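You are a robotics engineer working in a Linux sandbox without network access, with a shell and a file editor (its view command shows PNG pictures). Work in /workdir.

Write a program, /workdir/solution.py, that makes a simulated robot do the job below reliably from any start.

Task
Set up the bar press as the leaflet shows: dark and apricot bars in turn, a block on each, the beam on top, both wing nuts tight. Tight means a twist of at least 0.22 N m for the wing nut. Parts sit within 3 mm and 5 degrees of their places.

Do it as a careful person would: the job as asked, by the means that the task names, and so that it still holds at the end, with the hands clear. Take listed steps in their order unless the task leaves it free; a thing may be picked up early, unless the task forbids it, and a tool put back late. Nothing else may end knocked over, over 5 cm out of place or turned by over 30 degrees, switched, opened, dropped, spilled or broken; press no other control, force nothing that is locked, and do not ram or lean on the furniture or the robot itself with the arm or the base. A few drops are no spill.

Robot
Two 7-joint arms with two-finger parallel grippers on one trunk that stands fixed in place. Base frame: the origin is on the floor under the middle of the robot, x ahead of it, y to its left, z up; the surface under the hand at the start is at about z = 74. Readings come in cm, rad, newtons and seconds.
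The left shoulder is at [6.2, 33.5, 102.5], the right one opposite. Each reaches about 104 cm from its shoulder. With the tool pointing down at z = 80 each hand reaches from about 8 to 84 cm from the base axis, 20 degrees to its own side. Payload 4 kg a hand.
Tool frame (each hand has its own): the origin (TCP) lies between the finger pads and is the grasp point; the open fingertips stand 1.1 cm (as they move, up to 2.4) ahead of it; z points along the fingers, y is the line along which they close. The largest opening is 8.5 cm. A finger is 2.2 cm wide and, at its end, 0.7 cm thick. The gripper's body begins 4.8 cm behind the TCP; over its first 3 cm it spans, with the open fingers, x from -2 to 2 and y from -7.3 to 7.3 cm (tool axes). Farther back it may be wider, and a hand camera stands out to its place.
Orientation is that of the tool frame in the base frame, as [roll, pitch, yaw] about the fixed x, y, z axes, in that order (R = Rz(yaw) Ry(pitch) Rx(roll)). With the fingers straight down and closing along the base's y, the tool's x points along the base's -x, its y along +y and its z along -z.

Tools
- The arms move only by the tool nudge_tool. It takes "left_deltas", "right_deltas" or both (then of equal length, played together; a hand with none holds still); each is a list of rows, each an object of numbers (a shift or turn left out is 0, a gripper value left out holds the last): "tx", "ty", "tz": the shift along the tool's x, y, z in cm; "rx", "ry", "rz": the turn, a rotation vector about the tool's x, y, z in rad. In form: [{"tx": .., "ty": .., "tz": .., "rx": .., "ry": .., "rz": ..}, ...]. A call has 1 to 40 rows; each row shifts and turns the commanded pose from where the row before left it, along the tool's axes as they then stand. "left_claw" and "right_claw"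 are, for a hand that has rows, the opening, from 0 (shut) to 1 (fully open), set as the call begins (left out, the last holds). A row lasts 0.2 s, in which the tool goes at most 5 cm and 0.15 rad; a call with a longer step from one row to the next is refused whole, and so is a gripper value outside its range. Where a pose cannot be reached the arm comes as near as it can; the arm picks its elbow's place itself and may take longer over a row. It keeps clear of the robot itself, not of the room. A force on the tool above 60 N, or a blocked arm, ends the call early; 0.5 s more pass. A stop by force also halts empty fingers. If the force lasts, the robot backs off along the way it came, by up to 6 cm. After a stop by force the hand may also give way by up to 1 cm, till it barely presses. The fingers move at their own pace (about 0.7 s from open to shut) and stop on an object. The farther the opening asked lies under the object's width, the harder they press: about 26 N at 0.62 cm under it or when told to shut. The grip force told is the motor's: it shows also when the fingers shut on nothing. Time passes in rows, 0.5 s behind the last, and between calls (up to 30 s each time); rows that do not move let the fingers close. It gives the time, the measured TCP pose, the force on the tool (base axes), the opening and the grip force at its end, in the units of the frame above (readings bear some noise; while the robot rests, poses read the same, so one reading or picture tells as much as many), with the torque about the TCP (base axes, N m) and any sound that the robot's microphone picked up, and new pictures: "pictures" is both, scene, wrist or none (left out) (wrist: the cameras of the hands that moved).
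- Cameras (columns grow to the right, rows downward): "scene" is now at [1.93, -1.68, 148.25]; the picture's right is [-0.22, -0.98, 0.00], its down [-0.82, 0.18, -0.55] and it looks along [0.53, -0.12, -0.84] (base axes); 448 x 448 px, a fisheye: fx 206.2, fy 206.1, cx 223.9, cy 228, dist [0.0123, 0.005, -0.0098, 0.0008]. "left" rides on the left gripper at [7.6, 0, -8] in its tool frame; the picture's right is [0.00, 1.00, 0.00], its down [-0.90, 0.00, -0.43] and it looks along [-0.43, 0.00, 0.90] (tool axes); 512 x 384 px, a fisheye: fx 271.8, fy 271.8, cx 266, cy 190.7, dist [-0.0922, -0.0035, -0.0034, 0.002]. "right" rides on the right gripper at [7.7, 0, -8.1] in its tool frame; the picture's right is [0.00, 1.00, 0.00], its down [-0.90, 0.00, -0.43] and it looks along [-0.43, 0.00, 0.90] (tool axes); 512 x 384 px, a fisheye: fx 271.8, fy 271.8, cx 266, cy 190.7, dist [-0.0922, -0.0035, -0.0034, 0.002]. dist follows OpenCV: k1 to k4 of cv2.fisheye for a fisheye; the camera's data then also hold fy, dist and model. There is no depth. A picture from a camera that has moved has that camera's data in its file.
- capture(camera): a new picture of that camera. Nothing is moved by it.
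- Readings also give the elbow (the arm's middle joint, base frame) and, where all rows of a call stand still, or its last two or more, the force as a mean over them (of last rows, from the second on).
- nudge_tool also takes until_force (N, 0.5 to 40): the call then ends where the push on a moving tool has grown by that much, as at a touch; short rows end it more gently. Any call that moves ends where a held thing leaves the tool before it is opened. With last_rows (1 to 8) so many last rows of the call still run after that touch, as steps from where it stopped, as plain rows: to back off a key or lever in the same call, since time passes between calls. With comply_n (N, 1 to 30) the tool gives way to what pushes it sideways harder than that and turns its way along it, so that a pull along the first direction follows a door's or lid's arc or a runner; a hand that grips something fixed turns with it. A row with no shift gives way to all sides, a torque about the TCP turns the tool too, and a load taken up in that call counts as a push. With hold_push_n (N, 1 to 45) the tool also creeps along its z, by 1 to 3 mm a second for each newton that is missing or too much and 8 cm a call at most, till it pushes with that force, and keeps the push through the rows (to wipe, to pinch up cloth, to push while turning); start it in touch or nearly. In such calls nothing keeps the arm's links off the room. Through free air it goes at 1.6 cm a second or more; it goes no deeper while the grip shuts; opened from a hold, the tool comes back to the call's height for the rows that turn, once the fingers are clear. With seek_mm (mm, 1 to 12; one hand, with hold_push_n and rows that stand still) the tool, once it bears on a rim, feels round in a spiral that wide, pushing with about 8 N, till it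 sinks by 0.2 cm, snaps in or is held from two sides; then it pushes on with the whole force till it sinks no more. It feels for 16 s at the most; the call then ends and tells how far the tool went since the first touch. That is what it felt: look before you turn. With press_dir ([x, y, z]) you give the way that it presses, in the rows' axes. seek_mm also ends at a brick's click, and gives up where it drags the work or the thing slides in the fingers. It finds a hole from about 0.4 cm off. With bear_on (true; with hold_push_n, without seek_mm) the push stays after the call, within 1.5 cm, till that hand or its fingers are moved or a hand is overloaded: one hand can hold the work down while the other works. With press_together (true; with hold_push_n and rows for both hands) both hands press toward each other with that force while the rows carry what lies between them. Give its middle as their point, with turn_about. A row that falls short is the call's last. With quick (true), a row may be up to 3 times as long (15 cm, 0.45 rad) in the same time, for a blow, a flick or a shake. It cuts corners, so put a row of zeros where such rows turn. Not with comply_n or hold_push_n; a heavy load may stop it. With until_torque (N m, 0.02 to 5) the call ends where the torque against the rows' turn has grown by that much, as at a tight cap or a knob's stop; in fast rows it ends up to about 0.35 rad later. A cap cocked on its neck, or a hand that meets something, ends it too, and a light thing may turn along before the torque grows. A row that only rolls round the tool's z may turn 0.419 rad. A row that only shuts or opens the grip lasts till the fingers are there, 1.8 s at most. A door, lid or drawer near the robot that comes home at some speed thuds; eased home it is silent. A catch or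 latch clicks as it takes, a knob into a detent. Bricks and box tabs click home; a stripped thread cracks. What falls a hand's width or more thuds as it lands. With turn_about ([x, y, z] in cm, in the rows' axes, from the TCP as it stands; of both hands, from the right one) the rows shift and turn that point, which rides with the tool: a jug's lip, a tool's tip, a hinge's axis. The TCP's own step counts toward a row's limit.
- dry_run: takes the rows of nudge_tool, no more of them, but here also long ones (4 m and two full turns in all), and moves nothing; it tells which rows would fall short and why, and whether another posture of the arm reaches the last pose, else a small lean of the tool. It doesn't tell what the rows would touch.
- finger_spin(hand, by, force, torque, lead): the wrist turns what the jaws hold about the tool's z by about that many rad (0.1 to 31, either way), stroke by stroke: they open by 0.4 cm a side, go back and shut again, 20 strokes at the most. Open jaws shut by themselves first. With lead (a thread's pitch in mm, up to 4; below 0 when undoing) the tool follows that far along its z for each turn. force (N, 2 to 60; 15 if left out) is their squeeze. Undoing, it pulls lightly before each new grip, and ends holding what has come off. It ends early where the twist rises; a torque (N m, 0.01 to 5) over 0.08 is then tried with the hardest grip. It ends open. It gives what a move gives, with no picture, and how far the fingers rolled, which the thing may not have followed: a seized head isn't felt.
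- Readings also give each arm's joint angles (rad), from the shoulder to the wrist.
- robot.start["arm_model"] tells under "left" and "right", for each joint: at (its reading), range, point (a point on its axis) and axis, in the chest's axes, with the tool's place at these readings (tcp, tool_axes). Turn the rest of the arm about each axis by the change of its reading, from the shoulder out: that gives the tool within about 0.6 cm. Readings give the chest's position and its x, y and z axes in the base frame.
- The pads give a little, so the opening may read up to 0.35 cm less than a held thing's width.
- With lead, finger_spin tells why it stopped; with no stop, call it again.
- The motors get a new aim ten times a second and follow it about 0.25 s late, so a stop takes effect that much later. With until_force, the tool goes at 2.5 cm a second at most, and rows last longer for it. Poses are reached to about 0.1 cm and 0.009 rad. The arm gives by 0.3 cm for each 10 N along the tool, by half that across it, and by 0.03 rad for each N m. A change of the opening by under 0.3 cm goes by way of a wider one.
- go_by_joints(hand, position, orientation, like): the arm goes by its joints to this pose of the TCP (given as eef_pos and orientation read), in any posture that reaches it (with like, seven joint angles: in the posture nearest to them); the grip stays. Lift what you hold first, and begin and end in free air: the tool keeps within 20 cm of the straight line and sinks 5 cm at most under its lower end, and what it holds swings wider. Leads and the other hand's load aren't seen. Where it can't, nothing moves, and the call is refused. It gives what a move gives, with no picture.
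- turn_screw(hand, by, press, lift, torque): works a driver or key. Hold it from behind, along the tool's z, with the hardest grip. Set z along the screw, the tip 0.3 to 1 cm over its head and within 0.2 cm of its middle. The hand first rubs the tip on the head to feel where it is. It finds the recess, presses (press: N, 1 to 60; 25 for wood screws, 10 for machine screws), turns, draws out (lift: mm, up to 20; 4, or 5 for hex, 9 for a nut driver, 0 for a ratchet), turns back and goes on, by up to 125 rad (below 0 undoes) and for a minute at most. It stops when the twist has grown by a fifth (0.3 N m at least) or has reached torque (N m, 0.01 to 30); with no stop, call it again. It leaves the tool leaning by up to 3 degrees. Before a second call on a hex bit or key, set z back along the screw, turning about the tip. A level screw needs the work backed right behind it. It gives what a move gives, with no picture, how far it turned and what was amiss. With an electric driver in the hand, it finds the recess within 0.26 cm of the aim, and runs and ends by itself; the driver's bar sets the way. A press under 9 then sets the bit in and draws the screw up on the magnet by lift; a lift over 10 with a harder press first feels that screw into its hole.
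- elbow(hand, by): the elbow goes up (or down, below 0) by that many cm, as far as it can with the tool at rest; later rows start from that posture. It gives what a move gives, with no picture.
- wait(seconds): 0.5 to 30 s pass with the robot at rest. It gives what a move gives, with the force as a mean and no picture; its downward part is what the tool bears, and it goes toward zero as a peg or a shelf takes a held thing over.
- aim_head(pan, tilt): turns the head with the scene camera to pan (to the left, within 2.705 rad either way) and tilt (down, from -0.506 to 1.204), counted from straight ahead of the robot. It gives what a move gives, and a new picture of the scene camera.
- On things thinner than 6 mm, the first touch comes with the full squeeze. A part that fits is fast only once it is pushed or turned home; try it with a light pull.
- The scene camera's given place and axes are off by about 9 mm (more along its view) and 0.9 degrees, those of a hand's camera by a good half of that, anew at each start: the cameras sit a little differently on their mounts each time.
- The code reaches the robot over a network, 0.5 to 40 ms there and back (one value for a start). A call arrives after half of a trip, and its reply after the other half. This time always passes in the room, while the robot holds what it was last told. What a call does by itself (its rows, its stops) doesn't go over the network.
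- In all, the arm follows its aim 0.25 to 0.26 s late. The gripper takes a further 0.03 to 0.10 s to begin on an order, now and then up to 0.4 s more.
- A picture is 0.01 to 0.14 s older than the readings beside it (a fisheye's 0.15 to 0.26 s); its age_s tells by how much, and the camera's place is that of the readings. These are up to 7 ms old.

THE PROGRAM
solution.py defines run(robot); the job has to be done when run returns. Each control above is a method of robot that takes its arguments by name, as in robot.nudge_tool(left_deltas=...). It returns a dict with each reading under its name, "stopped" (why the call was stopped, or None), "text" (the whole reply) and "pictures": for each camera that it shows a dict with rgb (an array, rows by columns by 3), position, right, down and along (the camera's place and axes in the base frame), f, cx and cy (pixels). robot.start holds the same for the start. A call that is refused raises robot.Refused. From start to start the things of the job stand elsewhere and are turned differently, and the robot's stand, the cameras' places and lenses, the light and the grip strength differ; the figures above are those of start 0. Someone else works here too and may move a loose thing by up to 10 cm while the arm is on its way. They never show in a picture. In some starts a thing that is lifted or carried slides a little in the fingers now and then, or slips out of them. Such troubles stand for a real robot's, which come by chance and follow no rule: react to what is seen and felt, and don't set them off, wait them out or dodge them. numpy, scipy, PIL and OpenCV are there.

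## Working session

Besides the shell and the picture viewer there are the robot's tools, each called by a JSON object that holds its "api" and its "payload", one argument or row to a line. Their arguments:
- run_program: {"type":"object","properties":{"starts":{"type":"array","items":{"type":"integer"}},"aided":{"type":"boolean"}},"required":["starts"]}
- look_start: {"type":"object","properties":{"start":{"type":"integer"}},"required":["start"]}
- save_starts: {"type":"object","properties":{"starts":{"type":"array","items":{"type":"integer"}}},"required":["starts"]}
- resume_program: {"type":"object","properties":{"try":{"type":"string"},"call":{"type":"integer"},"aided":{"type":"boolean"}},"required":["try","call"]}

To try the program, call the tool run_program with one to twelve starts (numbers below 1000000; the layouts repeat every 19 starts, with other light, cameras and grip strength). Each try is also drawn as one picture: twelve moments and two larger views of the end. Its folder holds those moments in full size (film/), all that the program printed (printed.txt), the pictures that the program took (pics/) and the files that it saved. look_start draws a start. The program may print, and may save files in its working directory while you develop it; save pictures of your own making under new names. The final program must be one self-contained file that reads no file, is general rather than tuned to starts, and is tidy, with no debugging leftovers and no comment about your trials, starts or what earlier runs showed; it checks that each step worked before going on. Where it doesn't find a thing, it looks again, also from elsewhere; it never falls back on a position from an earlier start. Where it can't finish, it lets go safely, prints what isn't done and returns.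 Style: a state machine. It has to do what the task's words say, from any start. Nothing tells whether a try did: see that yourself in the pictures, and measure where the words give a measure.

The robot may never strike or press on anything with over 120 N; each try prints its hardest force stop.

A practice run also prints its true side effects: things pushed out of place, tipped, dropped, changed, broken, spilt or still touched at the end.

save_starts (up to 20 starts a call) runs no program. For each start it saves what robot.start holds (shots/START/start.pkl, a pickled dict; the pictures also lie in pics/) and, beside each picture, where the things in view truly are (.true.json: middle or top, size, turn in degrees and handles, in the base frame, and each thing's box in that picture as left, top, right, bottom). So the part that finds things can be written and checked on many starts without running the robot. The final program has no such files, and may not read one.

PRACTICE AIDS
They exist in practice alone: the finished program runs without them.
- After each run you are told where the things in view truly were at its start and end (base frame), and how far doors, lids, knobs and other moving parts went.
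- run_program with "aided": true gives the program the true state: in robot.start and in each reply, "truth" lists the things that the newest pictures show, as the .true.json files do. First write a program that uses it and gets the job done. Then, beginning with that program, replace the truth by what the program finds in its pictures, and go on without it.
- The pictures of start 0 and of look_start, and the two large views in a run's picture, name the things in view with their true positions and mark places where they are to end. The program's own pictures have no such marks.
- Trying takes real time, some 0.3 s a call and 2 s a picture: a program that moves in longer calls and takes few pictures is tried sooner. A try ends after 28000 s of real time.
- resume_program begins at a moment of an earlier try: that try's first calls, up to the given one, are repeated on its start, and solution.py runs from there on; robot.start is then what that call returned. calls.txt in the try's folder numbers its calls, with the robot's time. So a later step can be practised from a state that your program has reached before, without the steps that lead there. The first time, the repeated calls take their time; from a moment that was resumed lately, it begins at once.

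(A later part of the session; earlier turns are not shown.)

{"api": "run_program", "payload": {
  "starts": [38,41,42,43,44,46,52,53,54,55,56,57],
  "aided": true
}}

```text
start 38: the program ran to its end; ended at 1639 s after 697 calls; force stops 0; side effects: none; picture: runs/036_start38/film.png
truly, at the start (base frame, cm): press base middle [61.8, -4.8, 80.6], turned -180.0 degrees; side wall middle [63.5, 20.7, 78.1], turned -92.0 degrees; side wall middle [68.3, 20.5, 78.1], turned -92.0 degrees; cross plate middle [43.0, 18.9, 77.6], turned -92.0 degrees; cross plate middle [46.4, 18.8, 77.6], turned -92.0 degrees; cross plate middle [49.8, 18.7, 77.6], turned -92.0 degrees; cross plate middle [53.2, 18.6, 77.6], turned -92.0 degrees; cross plate middle [56.6, 18.4, 77.6], turned -92.0 degrees; dark bar middle [48.9, -32.6, 76.4], turned -176.0 degrees; press block middle [55.6, -51.4, 75.6], turned 81.0 degrees; apricot bar middle [62.1, -38.8, 76.8], turned 17.0 degrees; press block middle [36.5, -9.5, 77.2], turned -180.0 degrees; dark bar middle [43.7, -21.8, 76.4], turned 96.0 degrees; press block middle [35.6, -23.1, 77.2], turned 178.0 degrees; apricot bar middle [73.4, -40.7, 75.7], turned 80.0 degrees; press block middle [40.4, -41.7, 77.2], turned 134.0 degrees
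truly, at the end (base frame, cm): press base middle [61.9, -4.8, 80.6], turned 180.0 degrees; side wall middle [61.9, -0.3, 78.9], turned 0.0 degrees; side wall middle [2.9, 18.9, 5.1], turned -25.0 degrees; cross plate middle [43.0, 18.9, 77.6], turned -92.0 degrees; cross plate middle [46.4, 18.8, 77.6], turned -92.0 degrees; cross plate middle [49.7, 18.7, 77.6], turned -92.0 degrees; cross plate middle [53.1, 18.6, 77.6], turned -92.0 degrees; cross plate middle [56.5, 18.4, 77.6], turned -92.0 degrees; dark bar middle [48.9, -32.6, 76.4], turned -176.0 degrees; press block middle [55.6, -51.4, 75.6], turned 81.0 degrees; apricot bar middle [62.1, -38.8, 76.8], turned 17.0 degrees; press block middle [36.5, -9.5, 77.2], turned -180.0 degrees; dark bar middle [43.7, -21.8, 76.4], turned 96.0 degrees; press block middle [35.6, -23.1, 77.2], turned 178.0 degrees; apricot bar middle [73.4, -40.7, 75.7], turned 80.0 degrees; press block middle [40.4, -41.7, 77.2], turned 134.0 degrees
Setback in align: the wall has slipped out of the fingers.
Setback in align: the left arm was stopped in row 3 (left hand): the held thing left the tool; the commanded pose is now the measured one.
Setback in insert: the wall does not go down into its groove.
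Setback in align: the wall has slipped out of the fingers.
Setback in search: no wall is to be seen.
Setback in search: no wall is to be seen.
Setback in search: no wall is to be seen.
Setback in search: no wall is to be seen.
Setback in search: no wall is to be seen.
Setback in search: no wall is to be seen.
Setback in search: no wall is to be seen.
Setback in search: no wall is to be seen.
Setback in search: no wall is to be seen.
Setback in search: no wall is to be seen.
Setback in search: no wall is to be seen.
Setback in search: no wall is to be seen.
Setback in search: no wall is to be seen.
Not done: 1 x wall, 5 x plate not fitted.

start 41: the program ran to its end; ended at 1172 s after 564 calls; force stops 0; side effects: none; picture: runs/036_start41/film.png
truly, at the start (base frame, cm): press base middle [51.8, 6.0, 80.7], turned -90.0 degrees; side wall middle [56.4, 31.0, 78.1], turned -90.0 degrees; side wall middle [61.2, 31.0, 78.1], turned -90.0 degrees; cross plate middle [36.0, 28.5, 77.6], turned -90.0 degrees; cross plate middle [39.4, 28.5, 77.6], turned -90.0 degrees; cross plate middle [42.8, 28.5, 77.6], turned -90.0 degrees; cross plate middle [46.2, 28.5, 77.6], turned -90.0 degrees; cross plate middle [49.6, 28.5, 77.6], turned -90.0 degrees; dark bar middle [57.1, -22.5, 76.8], turned 145.0 degrees; press block middle [37.5, -13.0, 77.2], turned 155.0 degrees; apricot bar middle [69.1, -28.2, 75.5], turned 36.0 degrees; press block middle [30.5, -24.0, 77.2], turned -165.0 degrees; dark bar middle [41.3, -39.1, 75.7], turned -131.0 degrees; press block middle [45.9, -13.7, 77.2], turned 15.0 degrees; apricot bar middle [50.7, -39.5, 75.0], turned -56.0 degrees; press block middle [39.5, -30.4, 77.2], turned 116.0 degrees
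truly, at the end (base frame, cm): press base middle [51.8, 6.0, 80.7], turned -90.0 degrees; side wall middle [56.3, 6.1, 79.0], turned -90.0 degrees; side wall middle [47.3, 6.1, 79.0], turned 90.0 degrees; cross plate middle [51.8, 13.2, 79.6], turned 0.0 degrees; cross plate middle [51.8, 2.4, 79.6], turned 180.0 degrees; cross plate middle [51.8, 9.6, 79.6], turned 0.0 degrees; cross plate middle [51.8, 6.0, 79.6], turned 180.0 degrees; cross plate middle [51.9, -1.2, 79.6], turned 180.0 degrees; dark bar middle [57.1, -22.5, 76.8], turned 145.0 degrees; press block middle [37.5, -13.0, 77.2], turned 155.0 degrees; apricot bar middle [69.1, -28.2, 75.5], turned 36.0 degrees; press block middle [30.5, -24.0, 77.2], turned -165.0 degrees; dark bar middle [41.3, -39.1, 75.7], turned -131.0 degrees; press block middle [45.9, -13.7, 77.2], turned 15.0 degrees; apricot bar middle [50.7, -39.5, 75.0], turned -56.0 degrees; press block middle [39.5, -30.4, 77.2], turned 116.0 degrees
Setback in pick: the wall has slipped out of the fingers.
Setback in align: the plate has slipped out of the fingers.
Setback in align: the plate has slipped out of the fingers.
Setback in align: the plate has slipped out of the fingers.
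Setback in search: no plate is to be seen.
Setback in search: no plate is to be seen.
The press is set up and both wing nuts are tight.

start 42: the program ran to its end; ended at 862 s after 426 calls; force stops 0; side effects: none; picture: runs/036_start42/film.png
truly, at the start (base frame, cm): press base middle [60.0, 3.2, 80.7], turned 2.0 degrees; side wall middle [61.4, 21.0, 78.1], turned -90.0 degrees; side wall middle [66.2, 21.0, 78.1], turned -90.0 degrees; cross plate middle [41.0, 18.5, 77.6], turned -90.0 degrees; cross plate middle [44.4, 18.5, 77.6], turned -90.0 degrees; cross plate middle [47.8, 18.5, 77.6], turned -90.0 degrees; cross plate middle [51.2, 18.5, 77.6], turned -90.0 degrees; cross plate middle [54.6, 18.5, 77.6], turned -90.0 degrees; dark bar middle [63.3, -34.8, 76.8], turned 88.0 degrees; press block middle [50.5, -27.6, 77.2], turned -170.0 degrees; apricot bar middle [64.7, -48.4, 75.0], turned -100.0 degrees; press block middle [42.0, -41.2, 77.2], turned 160.0 degrees; dark bar middle [69.9, -16.3, 76.4], turned 116.0 degrees; press block middle [50.8, -34.5, 77.2], turned -90.0 degrees; apricot bar middle [62.5, -26.6, 76.8], turned -49.0 degrees; press block middle [52.7, -49.0, 75.8], turned 104.0 degrees
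truly, at the end (base frame, cm): press base middle [60.0, 3.2, 80.7], turned 2.0 degrees; side wall middle [60.3, -1.3, 79.0], turned -178.0 degrees; side wall middle [59.9, 7.7, 79.0], turned 2.0 degrees; cross plate middle [67.2, 3.5, 79.6], turned 92.0 degrees; cross plate middle [60.0, 3.2, 79.6], turned 92.0 degrees; cross plate middle [56.4, 3.0, 79.6], turned -88.0 degrees; cross plate middle [52.9, 3.0, 79.6], turned -88.0 degrees; cross plate middle [63.6, 3.3, 79.6], turned -88.0 degrees; dark bar middle [63.3, -34.8, 76.8], turned 88.0 degrees; press block middle [50.5, -27.6, 77.2], turned -170.0 degrees; apricot bar middle [64.7, -48.4, 75.0], turned -100.0 degrees; press block middle [42.0, -41.2, 77.2], turned 160.0 degrees; dark bar middle [69.9, -16.3, 76.4], turned 116.0 degrees; press block middle [50.8, -34.5, 77.2], turned -90.0 degrees; apricot bar middle [62.5, -26.6, 76.8], turned -49.0 degrees; press block middle [52.7, -49.0, 75.8], turned 104.0 degrees
Setback in align: the plate has slipped out of the fingers.
Setback in align: the plate has slipped out of the fingers.
Setback in align: the plate has slipped out of the fingers.
The press is set up and both wing nuts are tight.

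start 43: the program ran to its end; ended at 1816 s after 825 calls; force stops 0; side effects: none; picture: runs/036_start43/film.png
truly, at the start (base frame, cm): press base middle [39.8, 3.3, 80.7], turned -91.0 degrees; side wall middle [47.8, 26.2, 78.1], turned -92.0 degrees; side wall middle [52.6, 26.1, 78.1], turned -92.0 degrees; cross plate middle [27.3, 24.3, 77.6], turned -92.0 degrees; cross plate middle [30.7, 24.2, 77.6], turned -92.0 degrees; cross plate middle [34.1, 24.1, 77.6], turned -92.0 degrees; cross plate middle [37.5, 24.0, 77.6], turned -92.0 degrees; cross plate middle [40.9, 23.9, 77.6], turned -92.0 degrees; dark bar middle [58.6, -11.7, 75.0], turned -5.0 degrees; press block middle [36.0, -17.0, 77.2], turned -92.0 degrees; apricot bar middle [48.4, -25.5, 76.8], turned 38.0 degrees; press block middle [35.5, -22.0, 77.2], turned 81.0 degrees; dark bar middle [45.8, -42.2, 75.6], turned -92.0 degrees; press block middle [31.5, -43.1, 76.6], turned -141.0 degrees; apricot bar middle [49.2, -17.6, 76.8], turned -95.0 degrees; press block middle [29.7, -32.3, 77.2], turned 85.0 degrees
truly, at the end (base frame, cm): press base middle [39.8, 3.3, 80.7], turned -91.0 degrees; side wall middle [35.3, 3.4, 79.0], turned 89.0 degrees; side wall middle [44.3, 3.2, 79.0], turned -91.0 degrees; cross plate middle [29.7, 17.5, 76.3], turned -61.0 degrees; cross plate middle [39.9, 10.5, 79.6], turned -1.0 degrees; cross plate middle [39.8, -0.3, 79.6], turned -1.0 degrees; cross plate middle [39.8, 6.9, 79.6], turned -1.0 degrees; cross plate middle [39.9, 3.3, 79.6], turned -1.0 degrees; dark bar middle [58.6, -11.7, 75.0], turned -5.0 degrees; press block middle [36.0, -17.0, 77.2], turned -92.0 degrees; apricot bar middle [48.4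, -25.5, 76.8], turned 38.0 degrees; press block middle [35.5, -22.0, 77.2], turned 81.0 degrees; dark bar middle [45.8, -42.2, 75.6], turned -92.0 degrees; press block middle [31.5, -43.1, 76.6], turned -141.0 degrees; apricot bar middle [49.2, -17.6, 76.8], turned -95.0 degrees; press block middle [29.7, -32.3, 77.2], turned 85.0 degrees
Setback in align: the wall has slipped out of the fingers.
Setback in align: the wall has slipped out of the fingers.
Setback in insert: the wall does not go down into its groove.
Setback in insert: the wall has slipped out of the fingers.
Setback in align: the plate has slipped out of the fingers.
Setback in align: the plate has slipped out of the fingers.
Setback in search: there is no way to take the plate.
Setback in search: there is no way to take the plate.
Setback in inspect: there is no way to take the plate.
Setback in search: there is no way to take the plate.
Setback in search: there is no way to take the plate.
Setback in search: there is no way to take the plate.
Setback in inspect: there is no way to take the plate.
Setback in search: there is no way to take the plate.
Setback in search: there is no way to take the plate.
Setback in search: there is no way to take the plate.
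Setback in inspect: there is no way to take the plate.
Setback in search: there is no way to take the plate.
Setback in search: there is no way to take the plate.
Setback in search: this takes too many tries.
Not done: 1 x plate not fitted.

start 44: the program ran to its end; ended at 1627 s after 693 calls; force stops 0; side effects: none; picture: runs/036_start44/film.png
truly, at the start (base frame, cm): press base middle [46.1, 2.6, 80.7], turned -91.0 degrees; side wall middle [51.1, 27.5, 78.1], turned -91.0 degrees; side wall middle [55.9, 27.5, 78.1], turned -91.0 degrees; cross plate middle [30.6, 25.3, 77.6], turned -91.0 degrees; cross plate middle [34.0, 25.3, 77.6], turned -91.0 degrees; cross plate middle [37.4, 25.2, 77.6], turned -91.0 degrees; cross plate middle [40.8, 25.2, 77.6], turned -91.0 degrees; cross plate middle [44.2, 25.1, 77.6], turned -91.0 degrees; dark bar middle [30.3, -31.3, 76.4], turned 105.0 degrees; press block middle [49.0, -45.0, 75.8], turned 54.0 degrees; apricot bar middle [58.2, -6.0, 76.4], turned 79.0 degrees; press block middle [31.5, -42.6, 75.8], turned -89.0 degrees; dark bar middle [54.2, -26.0, 76.8], turned 143.0 degrees; press block middle [41.2, -25.7, 77.2], turned 43.0 degrees; apricot bar middle [64.1, -31.9, 75.0], turned 64.0 degrees; press block middle [38.1, -16.4, 77.2], turned 127.0 degrees
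truly, at the end (base frame, cm): press base middle [46.1, 2.6, 80.7], turned -91.0 degrees; side wall middle [50.6, 2.5, 79.0], turned -91.0 degrees; side wall middle [41.6, 2.7, 79.0], turned 89.0 degrees; cross plate middle [46.2, 6.2, 79.6], turned -1.0 degrees; cross plate middle [46.2, -1.0, 79.6], turned -1.0 degrees; cross plate middle [29.5, -6.7, 75.5], turned 115.0 degrees; cross plate middle [46.1, 2.6, 79.6], turned 179.0 degrees; cross plate middle [46.2, 9.8, 79.6], turned -1.0 degrees; dark bar middle [30.3, -31.3, 76.4], turned 105.0 degrees; press block middle [49.0, -45.0, 75.8], turned 54.0 degrees; apricot bar middle [58.2, -6.0, 76.4], turned 79.0 degrees; press block middle [31.5, -42.6, 75.8], turned -89.0 degrees; dark bar middle [54.2, -26.0, 76.8], turned 143.0 degrees; press block middle [41.2, -25.7, 77.2], turned 43.0 degrees; apricot bar middle [64.1, -31.9, 75.0], turned 64.0 degrees; press block middle [38.1, -16.4, 77.2], turned 127.0 degrees
Setback in align: the wall has slipped out of the fingers.
Setback in align: the plate has slipped out of the fingers.
Setback in align: the plate has slipped out of the fingers.
Setback in hand_over: the right hand cannot take the plate over.
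Setback in hand_over: the right hand cannot take the plate over.
Setback in hand_over: the right hand cannot take the plate over.
Setback in hand_over: the right hand cannot take the plate over.
Setback in hand_over: the right hand cannot take the plate over.
Setback in hand_over: the right hand cannot take the plate over.
Setback in hand_over: the right hand cannot take the plate over.
Setback in hand_over: the right hand cannot take the plate over.
Setback in hand_over: the right hand cannot take the plate over.
Setback in hand_over: the right hand cannot take the plate over.
Setback in hand_over: the right hand cannot take the plate over.
Setback in hand_over: the right hand cannot take the plate over.
Setback in hand_over: the right hand cannot take the plate over.
Setback in recover: this takes too many tries.
Not done: 1 x plate not fitted.

start 46: the program ran to its end; ended at 1199 s after 541 calls; force stops 0; side effects: none; picture: runs/036_start46/film.png
truly, at the start (base frame, cm): press base middle [41.8, 6.0, 80.7], turned -90.0 degrees; side wall middle [46.4, 31.0, 78.1], turned -90.0 degrees; side wall middle [51.2, 31.0, 78.1], turned -90.0 degrees; cross plate middle [26.0, 28.5, 77.6], turned -90.0 degrees; cross plate middle [29.4, 28.5, 77.6], turned -90.0 degrees; cross plate middle [32.8, 28.5, 77.6], turned -90.0 degrees; cross plate middle [36.2, 28.5, 77.6], turned -90.0 degrees; cross plate middle [39.6, 28.5, 77.6], turned -90.0 degrees; dark bar middle [58.5, -21.4, 75.0], turned -160.0 degrees; press block middle [35.2, -10.1, 77.2], turned -85.0 degrees; apricot bar middle [54.4, 4.6, 76.4], turned 48.0 degrees; press block middle [37.7, -29.9, 77.2], turned 147.0 degrees; dark bar middle [48.3, -18.7, 76.8],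 turned -90.0 degrees; press block middle [26.8, -28.7, 77.2], turned -46.0 degrees; apricot bar middle [52.5, -39.6, 75.5], turned 93.0 degrees; press block middle [23.6, -12.5, 77.2], turned -5.0 degrees
truly, at the end (base frame, cm): press base middle [41.8, 6.0, 80.7], turned -90.0 degrees; side wall middle [46.3, 6.0, 79.0], turned -90.0 degrees; side wall middle [37.3, 6.0, 79.0], turned 90.0 degrees; cross plate middle [25.8, 28.5, 77.6], turned -90.0 degrees; cross plate middle [29.2, 28.5, 77.6], turned -90.0 degrees; cross plate middle [38.4, 22.2, 75.5], turned -24.0 degrees; cross plate middle [41.9, 6.1, 79.6], turned -180.0 degrees; cross plate middle [42.1, 27.5, 76.2], turned 90.0 degrees; dark bar middle [58.5, -21.4, 75.0], turned -160.0 degrees; press block middle [35.2, -10.1, 77.2], turned -85.0 degrees; apricot bar middle [54.4, 4.6, 76.4], turned 48.0 degrees; press block middle [37.7, -29.9, 77.2], turned 147.0 degrees; dark bar middle [48.3, -18.7, 76.8], turned -90.0 degrees; press block middle [26.8, -28.7, 77.2], turned -46.0 degrees; apricot bar middle [52.5, -39.6, 75.5], turned 93.0 degrees; press block middle [23.6, -12.5, 77.2], turned -5.0 degrees
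Setback in align: the wall has slipped out of the fingers.
Setback in align: the plate has slipped out of the fingers.
Setback in align: the plate has slipped out of the fingers.
Setback in search: there is no way to take the plate.
Setback in search: there is no way to take the plate.
Setback in inspect: there is no way to take the plate.
Setback in search: there is no way to take the plate.
Setback in search: there is no way to take the plate.
Setback in search: there is no way to take the plate.
Setback in inspect: there is no way to take the plate.
Setback in search: there is no way to take the plate.
Setback in search: there is no way to take the plate.
Setback in search: there is no way to take the plate.
Setback in inspect: there is no way to take the plate.
Setback in search: there is no way to take the plate.
Setback in search: there is no way to take the plate.
Setback in search: this takes too many tries.
Not done: 4 x plate not fitted.

start 52: the program ran to its end; ended at 2620 s after 1005 calls; force stops 0; side effects: none; picture: runs/036_start52/film.png
truly, at the start (base frame, cm): press base middle [51.8, -9.0, 80.7], turned -90.0 degrees; side wall middle [56.4, 16.0, 78.1], turned -90.0 degrees; side wall middle [61.2, 16.0, 78.1], turned -90.0 degrees; cross plate middle [36.0, 13.5, 77.6], turned -90.0 degrees; cross plate middle [39.4, 13.5, 77.6], turned -90.0 degrees; cross plate middle [42.8, 13.5, 77.6], turned -90.0 degrees; cross plate middle [46.2, 13.5, 77.6], turned -90.0 degrees; cross plate middle [49.6, 13.5, 77.6], turned -90.0 degrees; dark bar middle [47.1, -37.9, 76.4], turned 12.0 degrees; press block middle [31.7, -27.7, 77.2], turned -44.0 degrees; apricot bar middle [58.3, -39.3, 76.8], turned -90.0 degrees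; press block middle [69.7, -37.7, 75.8], turned -129.0 degrees; dark bar middle [63.0, -4.9, 76.4], turned -9.0 degrees; press block middle [37.6, -42.6, 77.2], turned -166.0 degrees; apricot bar middle [54.2, -53.2, 75.0], turned 95.0 degrees; press block middle [42.5, -57.0, 75.4], turned -94.0 degrees
truly, at the end (base frame, cm): press base middle [51.8, -8.9, 80.7], turned -90.0 degrees; side wall middle [47.2, -9.0, 79.0], turned 90.0 degrees; side wall middle [56.3, -9.0, 79.0], turned -90.0 degrees; cross plate middle [35.8, 13.5, 77.6], turned -90.0 degrees; cross plate middle [39.2, 13.6, 77.6], turned -90.0 degrees; cross plate middle [51.8, -9.0, 79.6], turned 180.0 degrees; cross plate middle [51.7, -5.4, 79.6], turned 0.0 degrees; cross plate middle [50.8, -0.9, 77.9], turned -49.0 degrees; dark bar middle [47.1, -37.9, 76.4], turned 12.0 degrees; press block middle [31.7, -27.7, 77.2], turned -44.0 degrees; apricot bar middle [58.3, -39.3, 76.8], turned -90.0 degrees; press block middle [69.7, -37.7, 75.8], turned -129.0 degrees; dark bar middle [63.0, -4.9, 76.4], turned -9.0 degrees; press block middle [37.6, -42.6, 77.2], turned -166.0 degrees; apricot bar middle [54.2, -53.2, 75.0], turned 95.0 degrees; press beam middle [35.9, -7.0, 76.2], turned 61.0 degrees
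Setback in insert: the wall met the press too early.
Setback in insert: the wall does not go down into its groove.
Setback in resight: the left arm was stopped in row 12 (left hand): the held thing left the tool; the commanded pose is now the measured one.
Setback in align: the plate has slipped out of the fingers.
Not done: 3 x plate not fitted.

start 53: the program ran to its end; ended at 2609 s after 1038 calls; force stops 0; side effects: none; picture: runs/036_start53/film.png
truly, at the start (base frame, cm): press base middle [46.8, -4.0, 80.7], turned -90.0 degrees; side wall middle [51.4, 21.0, 78.1], turned -90.0 degrees; side wall middle [56.2, 21.0, 78.1], turned -90.0 degrees; cross plate middle [31.0, 18.5, 77.6], turned -90.0 degrees; cross plate middle [34.4, 18.5, 77.6], turned -90.0 degrees; cross plate middle [37.8, 18.5, 77.6], turned -90.0 degrees; cross plate middle [41.2, 18.5, 77.6], turned -90.0 degrees; cross plate middle [44.6, 18.5, 77.6], turned -90.0 degrees; dark bar middle [56.9, -1.7, 76.4], turned 176.0 degrees; press block middle [42.9, -23.6, 77.2], turned 15.0 degrees; apricot bar middle [58.1, -15.1, 76.4], turned 27.0 degrees; press block middle [27.9, -41.2, 77.2], turned -144.0 degrees; dark bar middle [42.8, -44.1, 76.4], turned 140.0 degrees; press block middle [40.8, -34.5, 77.2], turned -90.0 degrees; apricot bar middle [63.7, -33.7, 75.7], turned 75.0 degrees; press block middle [26.0, -13.3, 77.2], turned 11.0 degrees
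truly, at the end (base frame, cm): press base middle [46.8, -4.0, 80.7], turned -90.0 degrees; side wall middle [51.4, -4.0, 79.0], turned -90.0 degrees; side wall middle [42.2, -4.0, 79.0], turned 90.0 degrees; cross plate middle [46.9, -11.0, 79.4], turned -180.0 degrees; cross plate middle [46.9, 3.1, 79.6], turned 0.0 degrees; cross plate middle [46.8, -7.7, 79.6], turned -180.0 degrees; cross plate middle [46.8, -0.4, 79.6], turned -180.0 degrees; cross plate middle [46.8, -4.1, 79.6], turned -180.0 degrees; dark bar middle [56.9, -1.7, 76.4], turned 176.0 degrees; press block middle [42.9, -23.6, 77.2], turned 15.0 degrees; apricot bar middle [58.1, -15.1, 76.4], turned 27.0 degrees; press block middle [27.9, -41.2, 77.2], turned -144.0 degrees; dark bar middle [42.8, -44.1, 76.4], turned 140.0 degrees; press block middle [40.8, -34.5, 77.2], turned -90.0 degrees; apricot bar middle [63.7, -33.7, 75.7], turned 75.0 degrees; press block middle [26.0, -13.3, 77.2], turned 11.0 degrees
Setback in align: the wall has slipped out of the fingers.
Setback in align: the wall has slipped out of the fingers.
Setback in align: the plate has slipped out of the fingers.
Setback in align: the plate has slipped out of the fingers.
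Not done: 1 x plate not fitted.

start 54: the program ran to its end; ended at 2067 s after 862 calls; force stops 0; side effects: none; picture: runs/036_start54/film.png
truly, at the start (base frame, cm): press base middle [46.8, 6.0, 80.7], turned -90.0 degrees; side wall middle [51.4, 31.0, 78.1], turned -90.0 degrees; side wall middle [56.2, 31.0, 78.1], turned -90.0 degrees; cross plate middle [31.0, 28.5, 77.6], turned -90.0 degrees; cross plate middle [34.4, 28.5, 77.6], turned -90.0 degrees; cross plate middle [37.8, 28.5, 77.6], turned -90.0 degrees; cross plate middle [41.2, 28.5, 77.6], turned -90.0 degrees; cross plate middle [44.6, 28.5, 77.6], turned -90.0 degrees; dark bar middle [59.9, 12.2, 76.4], turned 131.0 degrees; press block middle [40.8, -12.5, 77.2], turned -90.0 degrees; apricot bar middle [58.3, 2.3, 76.4], turned 178.0 degrees; press block middle [40.8, -18.5, 77.2], turned -90.0 degrees; dark bar middle [64.3, -24.3, 75.0], turned 33.0 degrees; press block middle [40.8, -24.5, 77.2], turned -90.0 degrees; apricot bar middle [34.0, -39.7, 75.0], turned 85.0 degrees; press block middle [26.5, -13.3, 77.2], turned -15.0 degrees
truly, at the end (base frame, cm): press base middle [46.8, 6.0, 80.7], turned -90.0 degrees; side wall middle [42.3, 6.0, 79.0], turned 90.0 degrees; side wall middle [51.3, 6.0, 79.0], turned -90.0 degrees; cross plate middle [46.8, 13.2, 79.6], turned 0.0 degrees; cross plate middle [46.8, 2.4, 79.6], turned 0.0 degrees; cross plate middle [46.8, 9.6, 79.6], turned 0.0 degrees; cross plate middle [46.9, 6.0, 79.6], turned -180.0 degrees; cross plate middle [46.8, -1.2, 79.6], turned 0.0 degrees; dark bar middle [59.9, 12.2, 76.4], turned 131.0 degrees; press block middle [40.8, -12.5, 77.2], turned -90.0 degrees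; apricot bar middle [58.3, 2.3, 76.4], turned 178.0 degrees; press block middle [40.8, -18.5, 77.2], turned -90.0 degrees; dark bar middle [64.3, -24.3, 75.0], turned 33.0 degrees; press block middle [40.8, -24.5, 77.2], turned -90.0 degrees; apricot bar middle [34.0, -39.7, 75.0], turned 85.0 degrees; press block middle [26.5, -13.3, 77.2], turned -15.0 degrees
Setback in align: the wall has slipped out of the fingers.
Setback in align: the plate has slipped out of the fingers.
Setback in inspect: the plate is not where it was.
Setback in align: the plate has slipped out of the fingers.
Setback in align: the plate has slipped out of the fingers.
The press is set up and both wing nuts are tight.

start 55: the program ran to its end; ended at 799 s after 412 calls; force stops 0; side effects: none; picture: runs/036_start55/film.png
truly, at the start (base frame, cm): press base middle [46.8, 2.1, 80.7], turned -89.0 degrees; side wall middle [51.2, 27.1, 78.1], turned -89.0 degrees; side wall middle [56.0, 27.2, 78.1], turned -89.0 degrees; cross plate middle [30.8, 24.4, 77.6], turned -89.0 degrees; cross plate middle [34.2, 24.5, 77.6], turned -89.0 degrees; cross plate middle [37.6, 24.5, 77.6], turned -89.0 degrees; cross plate middle [41.0, 24.5, 77.6], turned -89.0 degrees; cross plate middle [44.4, 24.6, 77.6], turned -89.0 degrees; dark bar middle [38.4, -42.1, 75.8], turned -63.0 degrees; press block middle [47.5, -44.3, 75.8], turned 19.0 degrees; apricot bar middle [29.8, -17.1, 76.4], turned -158.0 degrees; press block middle [59.8, -8.0, 77.2], turned -98.0 degrees; dark bar middle [64.3, -27.6, 75.0], turned 149.0 degrees; press block middle [42.0, -16.4, 77.2], turned 156.0 degrees; apricot bar middle [51.6, -26.6, 76.8], turned -16.0 degrees; press block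 middle [37.7, -31.3, 77.2], turned -95.0 degrees
truly, at the end (base frame, cm): press base middle [46.8, 2.1, 80.7], turned -89.0 degrees; side wall middle [51.3, 2.2, 79.0], turned -89.0 degrees; side wall middle [42.3, 2.0, 79.0], turned 91.0 degrees; cross plate middle [46.8, -5.1, 79.6], turned 1.0 degrees; cross plate middle [46.6, 9.3, 79.6], turned 1.0 degrees; cross plate middle [46.8, -1.5, 79.6], turned 1.0 degrees; cross plate middle [46.8, 5.7, 79.6], turned 1.0 degrees; cross plate middle [46.8, 2.1, 79.6], turned -179.0 degrees; dark bar middle [38.4, -42.1, 75.8], turned -63.0 degrees; press block middle [47.5, -44.3, 75.8], turned 19.0 degrees; apricot bar middle [29.8, -17.1, 76.4], turned -158.0 degrees; press block middle [59.8, -8.0, 77.2], turned -98.0 degrees; dark bar middle [64.3, -27.6, 75.0], turned 149.0 degrees; press block middle [42.0, -16.4, 77.2], turned 156.0 degrees; apricot bar middle [51.6, -26.6, 76.8], turned -16.0 degrees; press block middle [37.7, -31.3, 77.2], turned -95.0 degrees
Setback in align: the plate has slipped out of the fingers.
Setback in align: the plate has slipped out of the fingers.
Setback in align: the plate has slipped out of the fingers.
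Setback in align: the plate has slipped out of the fingers.
The press is set up and both wing nuts are tight.

start 56: the program ran to its end; ended at 1957 s after 935 calls; force stops 0; side effects: none; picture: runs/036_start56/film.png
truly, at the start (base frame, cm): press base middle [56.8, -4.0, 80.7], turned -90.0 degrees; side wall middle [61.4, 21.0, 78.1], turned -90.0 degrees; side wall middle [66.2, 21.0, 78.1], turned -90.0 degrees; cross plate middle [41.0, 18.5, 77.6], turned -90.0 degrees; cross plate middle [44.4, 18.5, 77.6], turned -90.0 degrees; cross plate middle [47.8, 18.5, 77.6], turned -90.0 degrees; cross plate middle [51.2, 18.5, 77.6], turned -90.0 degrees; cross plate middle [54.6, 18.5, 77.6], turned -90.0 degrees; dark bar middle [51.2, -48.0, 75.8], turned -123.0 degrees; press block middle [44.1, -31.7, 77.2], turned -26.0 degrees; apricot bar middle [40.5, -41.9, 76.4], turned -119.0 degrees; press block middle [37.3, -6.3, 77.2], turned 166.0 degrees; dark bar middle [66.1, -29.1, 76.8], turned -18.0 degrees; press block middle [68.7, -48.4, 75.8], turned 98.0 degrees; apricot bar middle [70.2, -15.2, 76.4], turned -158.0 degrees; press block middle [74.5, -31.8, 75.8], turned -74.0 degrees
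truly, at the end (base frame, cm): press base middle [56.8, -4.0, 80.7], turned -90.0 degrees; side wall middle [52.3, -4.0, 79.0], turned 90.0 degrees; side wall middle [61.3, -4.0, 79.0], turned 90.0 degrees; cross plate middle [56.7, 3.2, 79.6], turned -180.0 degrees; cross plate middle [52.4, 6.4, 79.6], turned -150.0 degrees; cross plate middle [56.8, -4.0, 79.6], turned 0.0 degrees; cross plate middle [56.7, -0.4, 79.6], turned 0.0 degrees; cross plate middle [56.8, -7.6, 79.6], turned 0.0 degrees; dark bar middle [51.2, -48.0, 75.8], turned -123.0 degrees; press block middle [44.1, -31.7, 77.2], turned -26.0 degrees; apricot bar middle [40.5, -41.9, 76.4], turned -119.0 degrees; press block middle [37.3, -6.3, 77.2], turned 166.0 degrees; dark bar middle [66.1, -29.1, 76.8], turned -18.0 degrees; press block middle [68.7, -48.4, 75.8], turned 98.0 degrees; apricot bar middle [70.2, -15.2, 76.4], turned -158.0 degrees; press block middle [74.5, -31.8, 75.8], turned -74.0 degrees
Setback in align: the wall has slipped out of the fingers.
Setback in align: the wall has slipped out of the fingers.
Setback in pick: the plate is not where it was.
Setback in align: the plate has slipped out of the fingers.
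Setback in search: no plate is to be seen.
Setback in inspect: the plate is not where it was.
Setback in search: no plate is to be seen.
Setback in search: no plate is to be seen.
Setback in pick: the plate is not where it was.
Setback in pick: the plate is not between the fingers.
Setback in search: no plate is to be seen.
Setback in search: no plate is to be seen.
Setback in search: no plate is to be seen.
Setback in pick: the right arm did not get where it should.
Setback in search: the right arm did not get where it should.
Setback in search: no plate is to be seen.
Setback in search: no plate is to be seen.
Setback in search: this takes too many tries.
Not done: 1 x plate not fitted.

start 57: the program ran to its end; ended at 1922 s after 931 calls; force stops 0; side effects: none; picture: runs/036_start57/film.png
truly, at the start (base frame, cm): press base middle [61.8, -4.7, 80.6], turned -180.0 degrees; side wall middle [63.5, 20.7, 78.1], turned -92.0 degrees; side wall middle [68.3, 20.6, 78.1], turned -92.0 degrees; cross plate middle [43.0, 19.0, 77.6], turned -92.0 degrees; cross plate middle [46.4, 18.8, 77.6], turned -92.0 degrees; cross plate middle [49.8, 18.7, 77.6], turned -92.0 degrees; cross plate middle [53.2, 18.6, 77.6], turned -92.0 degrees; cross plate middle [56.6, 18.5, 77.6], turned -92.0 degrees; dark bar middle [48.9, -32.6, 76.4], turned -176.0 degrees; press block middle [55.7, -51.4, 75.6], turned 81.0 degrees; apricot bar middle [62.2, -38.8, 76.8], turned 17.0 degrees; press block middle [36.5, -9.5, 77.2], turned -180.0 degrees; dark bar middle [43.7, -21.8, 76.4], turned 96.0 degrees; press block middle [35.6, -23.1, 77.2], turned 178.0 degrees; apricot bar middle [73.4, -40.7, 75.7], turned 80.0 degrees; press block middle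 [40.4, -41.7, 77.2], turned 134.0 degrees
truly, at the end (base frame, cm): press base middle [61.9, -4.7, 80.6], turned -180.0 degrees; side wall middle [61.9, -9.2, 78.9], turned -180.0 degrees; side wall middle [61.8, -0.2, 78.9], turned 0.0 degrees; cross plate middle [58.3, -4.7, 79.5], turned -90.0 degrees; cross plate middle [71.4, -7.0, 77.7], turned -23.0 degrees; cross plate middle [69.0, -4.6, 79.7], turned -89.0 degrees; cross plate middle [65.5, -4.7, 79.5], turned -90.0 degrees; cross plate middle [61.9, -4.7, 79.5], turned -90.0 degrees; dark bar middle [48.9, -32.6, 76.4], turned -176.0 degrees; press block middle [55.7, -51.4, 75.6], turned 81.0 degrees; apricot bar middle [62.2, -38.8, 76.8], turned 17.0 degrees; press block middle [36.5, -9.5, 77.2], turned -180.0 degrees; dark bar middle [43.7, -21.8, 76.4], turned 96.0 degrees; press block middle [35.6, -23.1, 77.2], turned 178.0 degrees; apricot bar middle [73.4, -40.7, 75.7], turned 80.0 degrees; press block middle [40.4, -41.7, 77.2], turned 134.0 degrees
Setback in align: the wall has slipped out of the fingers.
Setback in align: the plate has slipped out of the fingers.
Setback in align: the plate has slipped out of the fingers.
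Setback in pick: the left arm was stopped in row 6 (left hand): the arm was blocked (upper arm on something outside); the commanded pose is now the measured one.
Setback in pick: the left arm was stopped in row 4 (left hand): the arm was blocked (upper arm on something outside); the commanded pose is now the measured one.
Setback in align: the plate has slipped out of the fingers.
Setback in search: no plate is to be seen.
Setback in pick: the plate is not between the fingers.
Setback in search: no plate is to be seen.
Setback in pick: the plate is not between the fingers.
Setback in search: no plate is to be seen.
Setback in pick: the plate is not where it was.
Setback in search: no plate is to be seen.
Setback in pick: the plate is not where it was.
Setback in search: no plate is to be seen.
Setback in inspect: the plate is not where it was.
Setback in search: there is no way to take the plate.
Setback in inspect: there is no way to take the plate.
Setback in search: there is no way to take the plate.
Not done: 1 x plate not fitted.
```

```bash
cd /workdir; for s in 38 43 44; do echo == $s; grep -E "plan |SETBACK|INJECT|dragged|END|put off|lost|SOUND" runs/036_start$s/log.txt | grep -v "plan fit.*tilt 0.0 " | cut -c1-150 | awk '{k=$3 $4 $5 $6 $7 $8; c[k]++; if (c[k]<=3) print}' | tail -32; done
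```

```text
== 38
[135s #55] INJECT m
[143s #61] SETBACK align the wall has slipped out of the fingers
[144s #62] lost at [63.75  6.13 92.07]
[170s #81]   put off
[230s #96] SETBACK align the left arm was stopped in row 3 (left hand): the held thing left the tool; the commanded pose is now the measured one
[231s #97] lost at [63.46 20.86 88.08]
[259s #116]   plan drag left 0.0 0.0 at [60.18 20.96 76.94] tilt 63.226 grip [-0.01  2.72  3.57] [ 0.   -0.89 -0.45]
[311s #121]   dragged [0. 2. 0.] [-1.2 -0.7 -0.5] 
[335s #140]   plan drag left 0.0 0.0 at [60.33 23.96 76.75] tilt 68.235 grip [-0.    2.81  3.32] [ 0.   -0.93 -0.37]
[377s #144]   dragged [0.  1.5 0. ] [ 0.2 -0.2 -0.2] 
[400s #163]   plan hand over left 4.4 3.814 at [60.43 24.51 75.96] tilt 90.002 grip [-4.    1.92  2.2 ] [ 0. -1.  0.]
[459s #183]   plan hand over left 4.4 2.814 at [38.03 -1.32 94.6 ] tilt 135.583 grip [-3.97  1.93  2.2 ] [-0.01 -1.    0.  ]
[507s #205]   plan fit right 1.0 0.004 at [42.08  1.82 94.21] tilt 45.701 grip [0.05 0.   4.82] [ 0.01 -0.   -1.  ]
[545s #228] SETBACK insert the wall does not go down into its groove
[568s #240]   plan fit right 1.0 0.003 at [41.76  2.18 93.85] tilt 46.274 grip [-0.22 -0.01  5.28] [ 0.01 -0.   -1.  ]
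[632s #279]   plan hand over left 4.4 3.874 at [72.74 12.39 76.62] tilt 89.852 grip [ 4.33 -1.9   2.2 ] [-0.17  0.98 -0.  ]
[701s #299]   plan hand over left 4.4 2.814 at [37.98 -2.11 93.68] tilt 135.813 grip [ 4.68 -2.07  2.2 ] [-0.28  0.96  0.  ]
[751s #322]   plan fit right 1.0 0.015 at [42.08  2.04 94.07] tilt 45.985 grip [-0.04 -0.    5.  ] [ 0.01  0.   -1.  ]
[751s #322] INJECT l
[754s #324] SOUND None
[755s #325] SOUND None
[758s #327] SETBACK align the wall has slipped out of the fingers
[760s #328] lost at [41.89  1.4  99.29]
[788s #348] SETBACK search no wall is to be seen
[881s #391] SETBACK search no wall is to be seen
[972s #433] SETBACK search no wall is to be seen
[1639s #697] END 1
== 43
[129s #55] INJECT m
[137s #61] SETBACK align the wall has slipped out of the fingers
[138s #62] lost at [43.57 18.42 91.84]
[162s #81]   plan hand over left 4.4 4.095 at [43.9  22.11 79.27] tilt 81.752 grip [-3.67  1.9   2.2 ] [-0.17 -0.98  0.  ]
[228s #100]   plan hand over left 4.4 2.931 at [37.89 -0.87 95.06] tilt 135.813 grip [-3.76  1.91  2.2 ] [-0.17 -0.99  0.  ]
[278s #122]   plan fit right 1.0 0.147 at [41.77  2.   94.16] tilt 45.966 grip [0.13 0.   4.95] [-0.12  0.   -0.99]
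[347s #159] INJECT a
[358s #165] SETBACK align the wall has slipped out of the fingers
[359s #166] lost at [44.4   3.09 83.66]
[381s #185]   plan fit right 1.0 0.062 at [44.31  3.11 79.53] tilt 3.317 grip [-0.    0.    5.02] [ 0.  0. -1.]
[457s #219] SETBACK insert the wall does not go down into its groove
[505s #243]   plan fit right 1.0 0.004 at [41.99  2.42 93.45] tilt 45.988 grip [0.06 0.02 5.83] [-0.  0. -1.]
[524s #248] SETBACK insert the wall has slipped out of the fingers
[525s #249] lost at [44.28  3.11 81.19]
[587s #291]   plan fit left 1.0 0.062 at [44.31  3.09 79.52] tilt 3.35 grip [ 0.   -0.    5.02] [-0.  0. -1.]
[726s #364] INJECT h
[737s #370] SETBACK align the plate has slipped out of the fingers
[738s #371] lost at [40.24  6.16 87.69]
[762s #390]   plan fit right 0.3 0.783 at [41.13  6.16 81.63] tilt 32.852 grip [-0.68  0.    4.06] [ 0.42  0.   -0.91]
[946s #490] INJECT l
[953s #495] SETBACK align the plate has slipped out of the fingers
[954s #496] lost at [27.09 23.64 87.72]
[993s #519] SETBACK search there is no way to take the plate
[1062s #542] SETBACK search there is no way to take the plate
[1134s #572] SETBACK inspect there is no way to take the plate
[1184s #595] SETBACK search there is no way to take the plate
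[1397s #671] SETBACK inspect there is no way to take the plate
[1654s #772] SETBACK inspect there is no way to take the plate
[1807s #821] SETBACK search this takes too many tries
[1816s #825] END 6
== 44
[373s #186]   put off
[461s #231] INJECT m
[464s #234] SOUND None
[470s #237] SETBACK align the plate has slipped out of the fingers
[471s #238] lost at [43.49 12.12 91.24]
[496s #257]   plan drag right 0.0 0.141 at [42.34 18.99 75.56] tilt 90.0 grip [-0.   -2.59  1.8 ] [ 0.  1. -0.]
[547s #262]   dragged [-0.38  0.    0.  ] [ 1.6 -0.4  3.3] 
[580s #283]   plan drag left 0.0 0.332 at [39.42 18.96 75.52] tilt 90.0 grip [-0.   -2.59  1.8 ] [0. 1. 0.]
[638s #289]   dragged [2.62 0.   0.  ] [-0.9 -0.2  3.5] 
[663s #308]   put off
[818s #387]   plan hand over left 3.6 5.575 at [40.85 42.91 75.55] tilt 90.0 grip [3.   2.28 1.8 ] [ 0. -1.  0.]
[888s #406]   plan hand over left 3.6 3.381 at [39.17 -1.23 94.77] tilt 44.015 grip [2.98 1.6  1.8 ] [-0. -1.  0.]
[945s #427]   plan fit right 0.3 0.001 at [44.18  1.69 94.39] tilt 45.871 grip [-2.2   0.    4.18] [-0.  0. -1.]
[1003s #463]   plan hand over left 3.6 5.145 at [59.53 19.06 75.52] tilt 90.0 grip [ 0.   -2.28  1.8 ] [-0.  1. -0.]
[1072s #481]   plan hand over left 3.6 4.013 at [41.93 -1.5  94.76] tilt 43.9 grip [ 0.11 -2.13  1.8 ] [0.01 1.   0.  ]
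[1085s #482] SETBACK hand_over the right hand cannot take the plate over
[1103s #494]   plan hand over left 3.6 4.013 at [41.97 -1.52 94.47] tilt 43.9 grip [ 0.03 -2.17  1.8 ] [0.01 1.   0.  ]
[1115s #495] SETBACK hand_over the right hand cannot take the plate over
[1164s #518]   plan hand over left 3.6 4.018 at [41.82 -1.59 94.43] tilt 44.187 grip [ 0.08 -2.13  1.8 ] [0.01 1.   0.  ]
[1179s #519] SETBACK hand_over the right hand cannot take the plate over
[1196s #531]   plan hand over left 3.6 4.011 at [42.19 -1.55 94.45] tilt 43.901 grip [ 0.04 -2.16  1.8 ] [0.01 1.   0.  ]
[1226s #544]   plan hand over left 3.6 4.017 at [41.89 -1.45 94.53] tilt 44.187 grip [-0.   -2.14  1.8 ] [0.01 1.   0.  ]
[1291s #569]   plan hand over left 3.6 4.033 at [42.11 -1.39 94.74] tilt 44.015 grip [-0.05 -2.17  1.8 ] [0.01 1.   0.  ]
[1333s #582]   plan hand over left 3.6 4.016 at [42.1  -1.5  94.53] tilt 44.015 grip [ 0.07 -2.16  1.8 ] [0.01 1.   0.  ]
[1366s #595]   plan hand over left 3.6 4.017 at [42.02 -1.5  94.42] tilt 44.13 grip [ 0.07 -2.17  1.8 ] [0.01 1.   0.  ]
[1430s #620]   plan hand over left 3.6 4.018 at [41.91 -1.51 94.56] tilt 44.301 grip [ 0.05 -2.15  1.8 ] [0. 1. 0.]
[1462s #633]   plan hand over left 3.6 4.017 at [42.21 -1.63 94.54] tilt 43.958 grip [ 0.03 -2.14  1.8 ] [0.01 1.   0.  ]
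[1494s #646]   plan hand over left 3.6 4.015 at [42.15 -1.6  94.53] tilt 44.187 grip [ 0.01 -2.14  1.8 ] [0.01 1.   0.  ]
[1557s #671]   plan hand over left 3.6 4.018 at [41.95 -1.61 94.53] tilt 44.072 grip [ 0.08 -2.15  1.8 ] [0. 1. 0.]
[1590s #684]   plan hand over left 3.6 4.016 at [42.08 -1.59 94.62] tilt 44.13 grip [ 0.09 -2.17  1.8 ] [0.01 1.   0.  ]
[1607s #685] SETBACK recover this takes too many tries
[1627s #693] END 6
```

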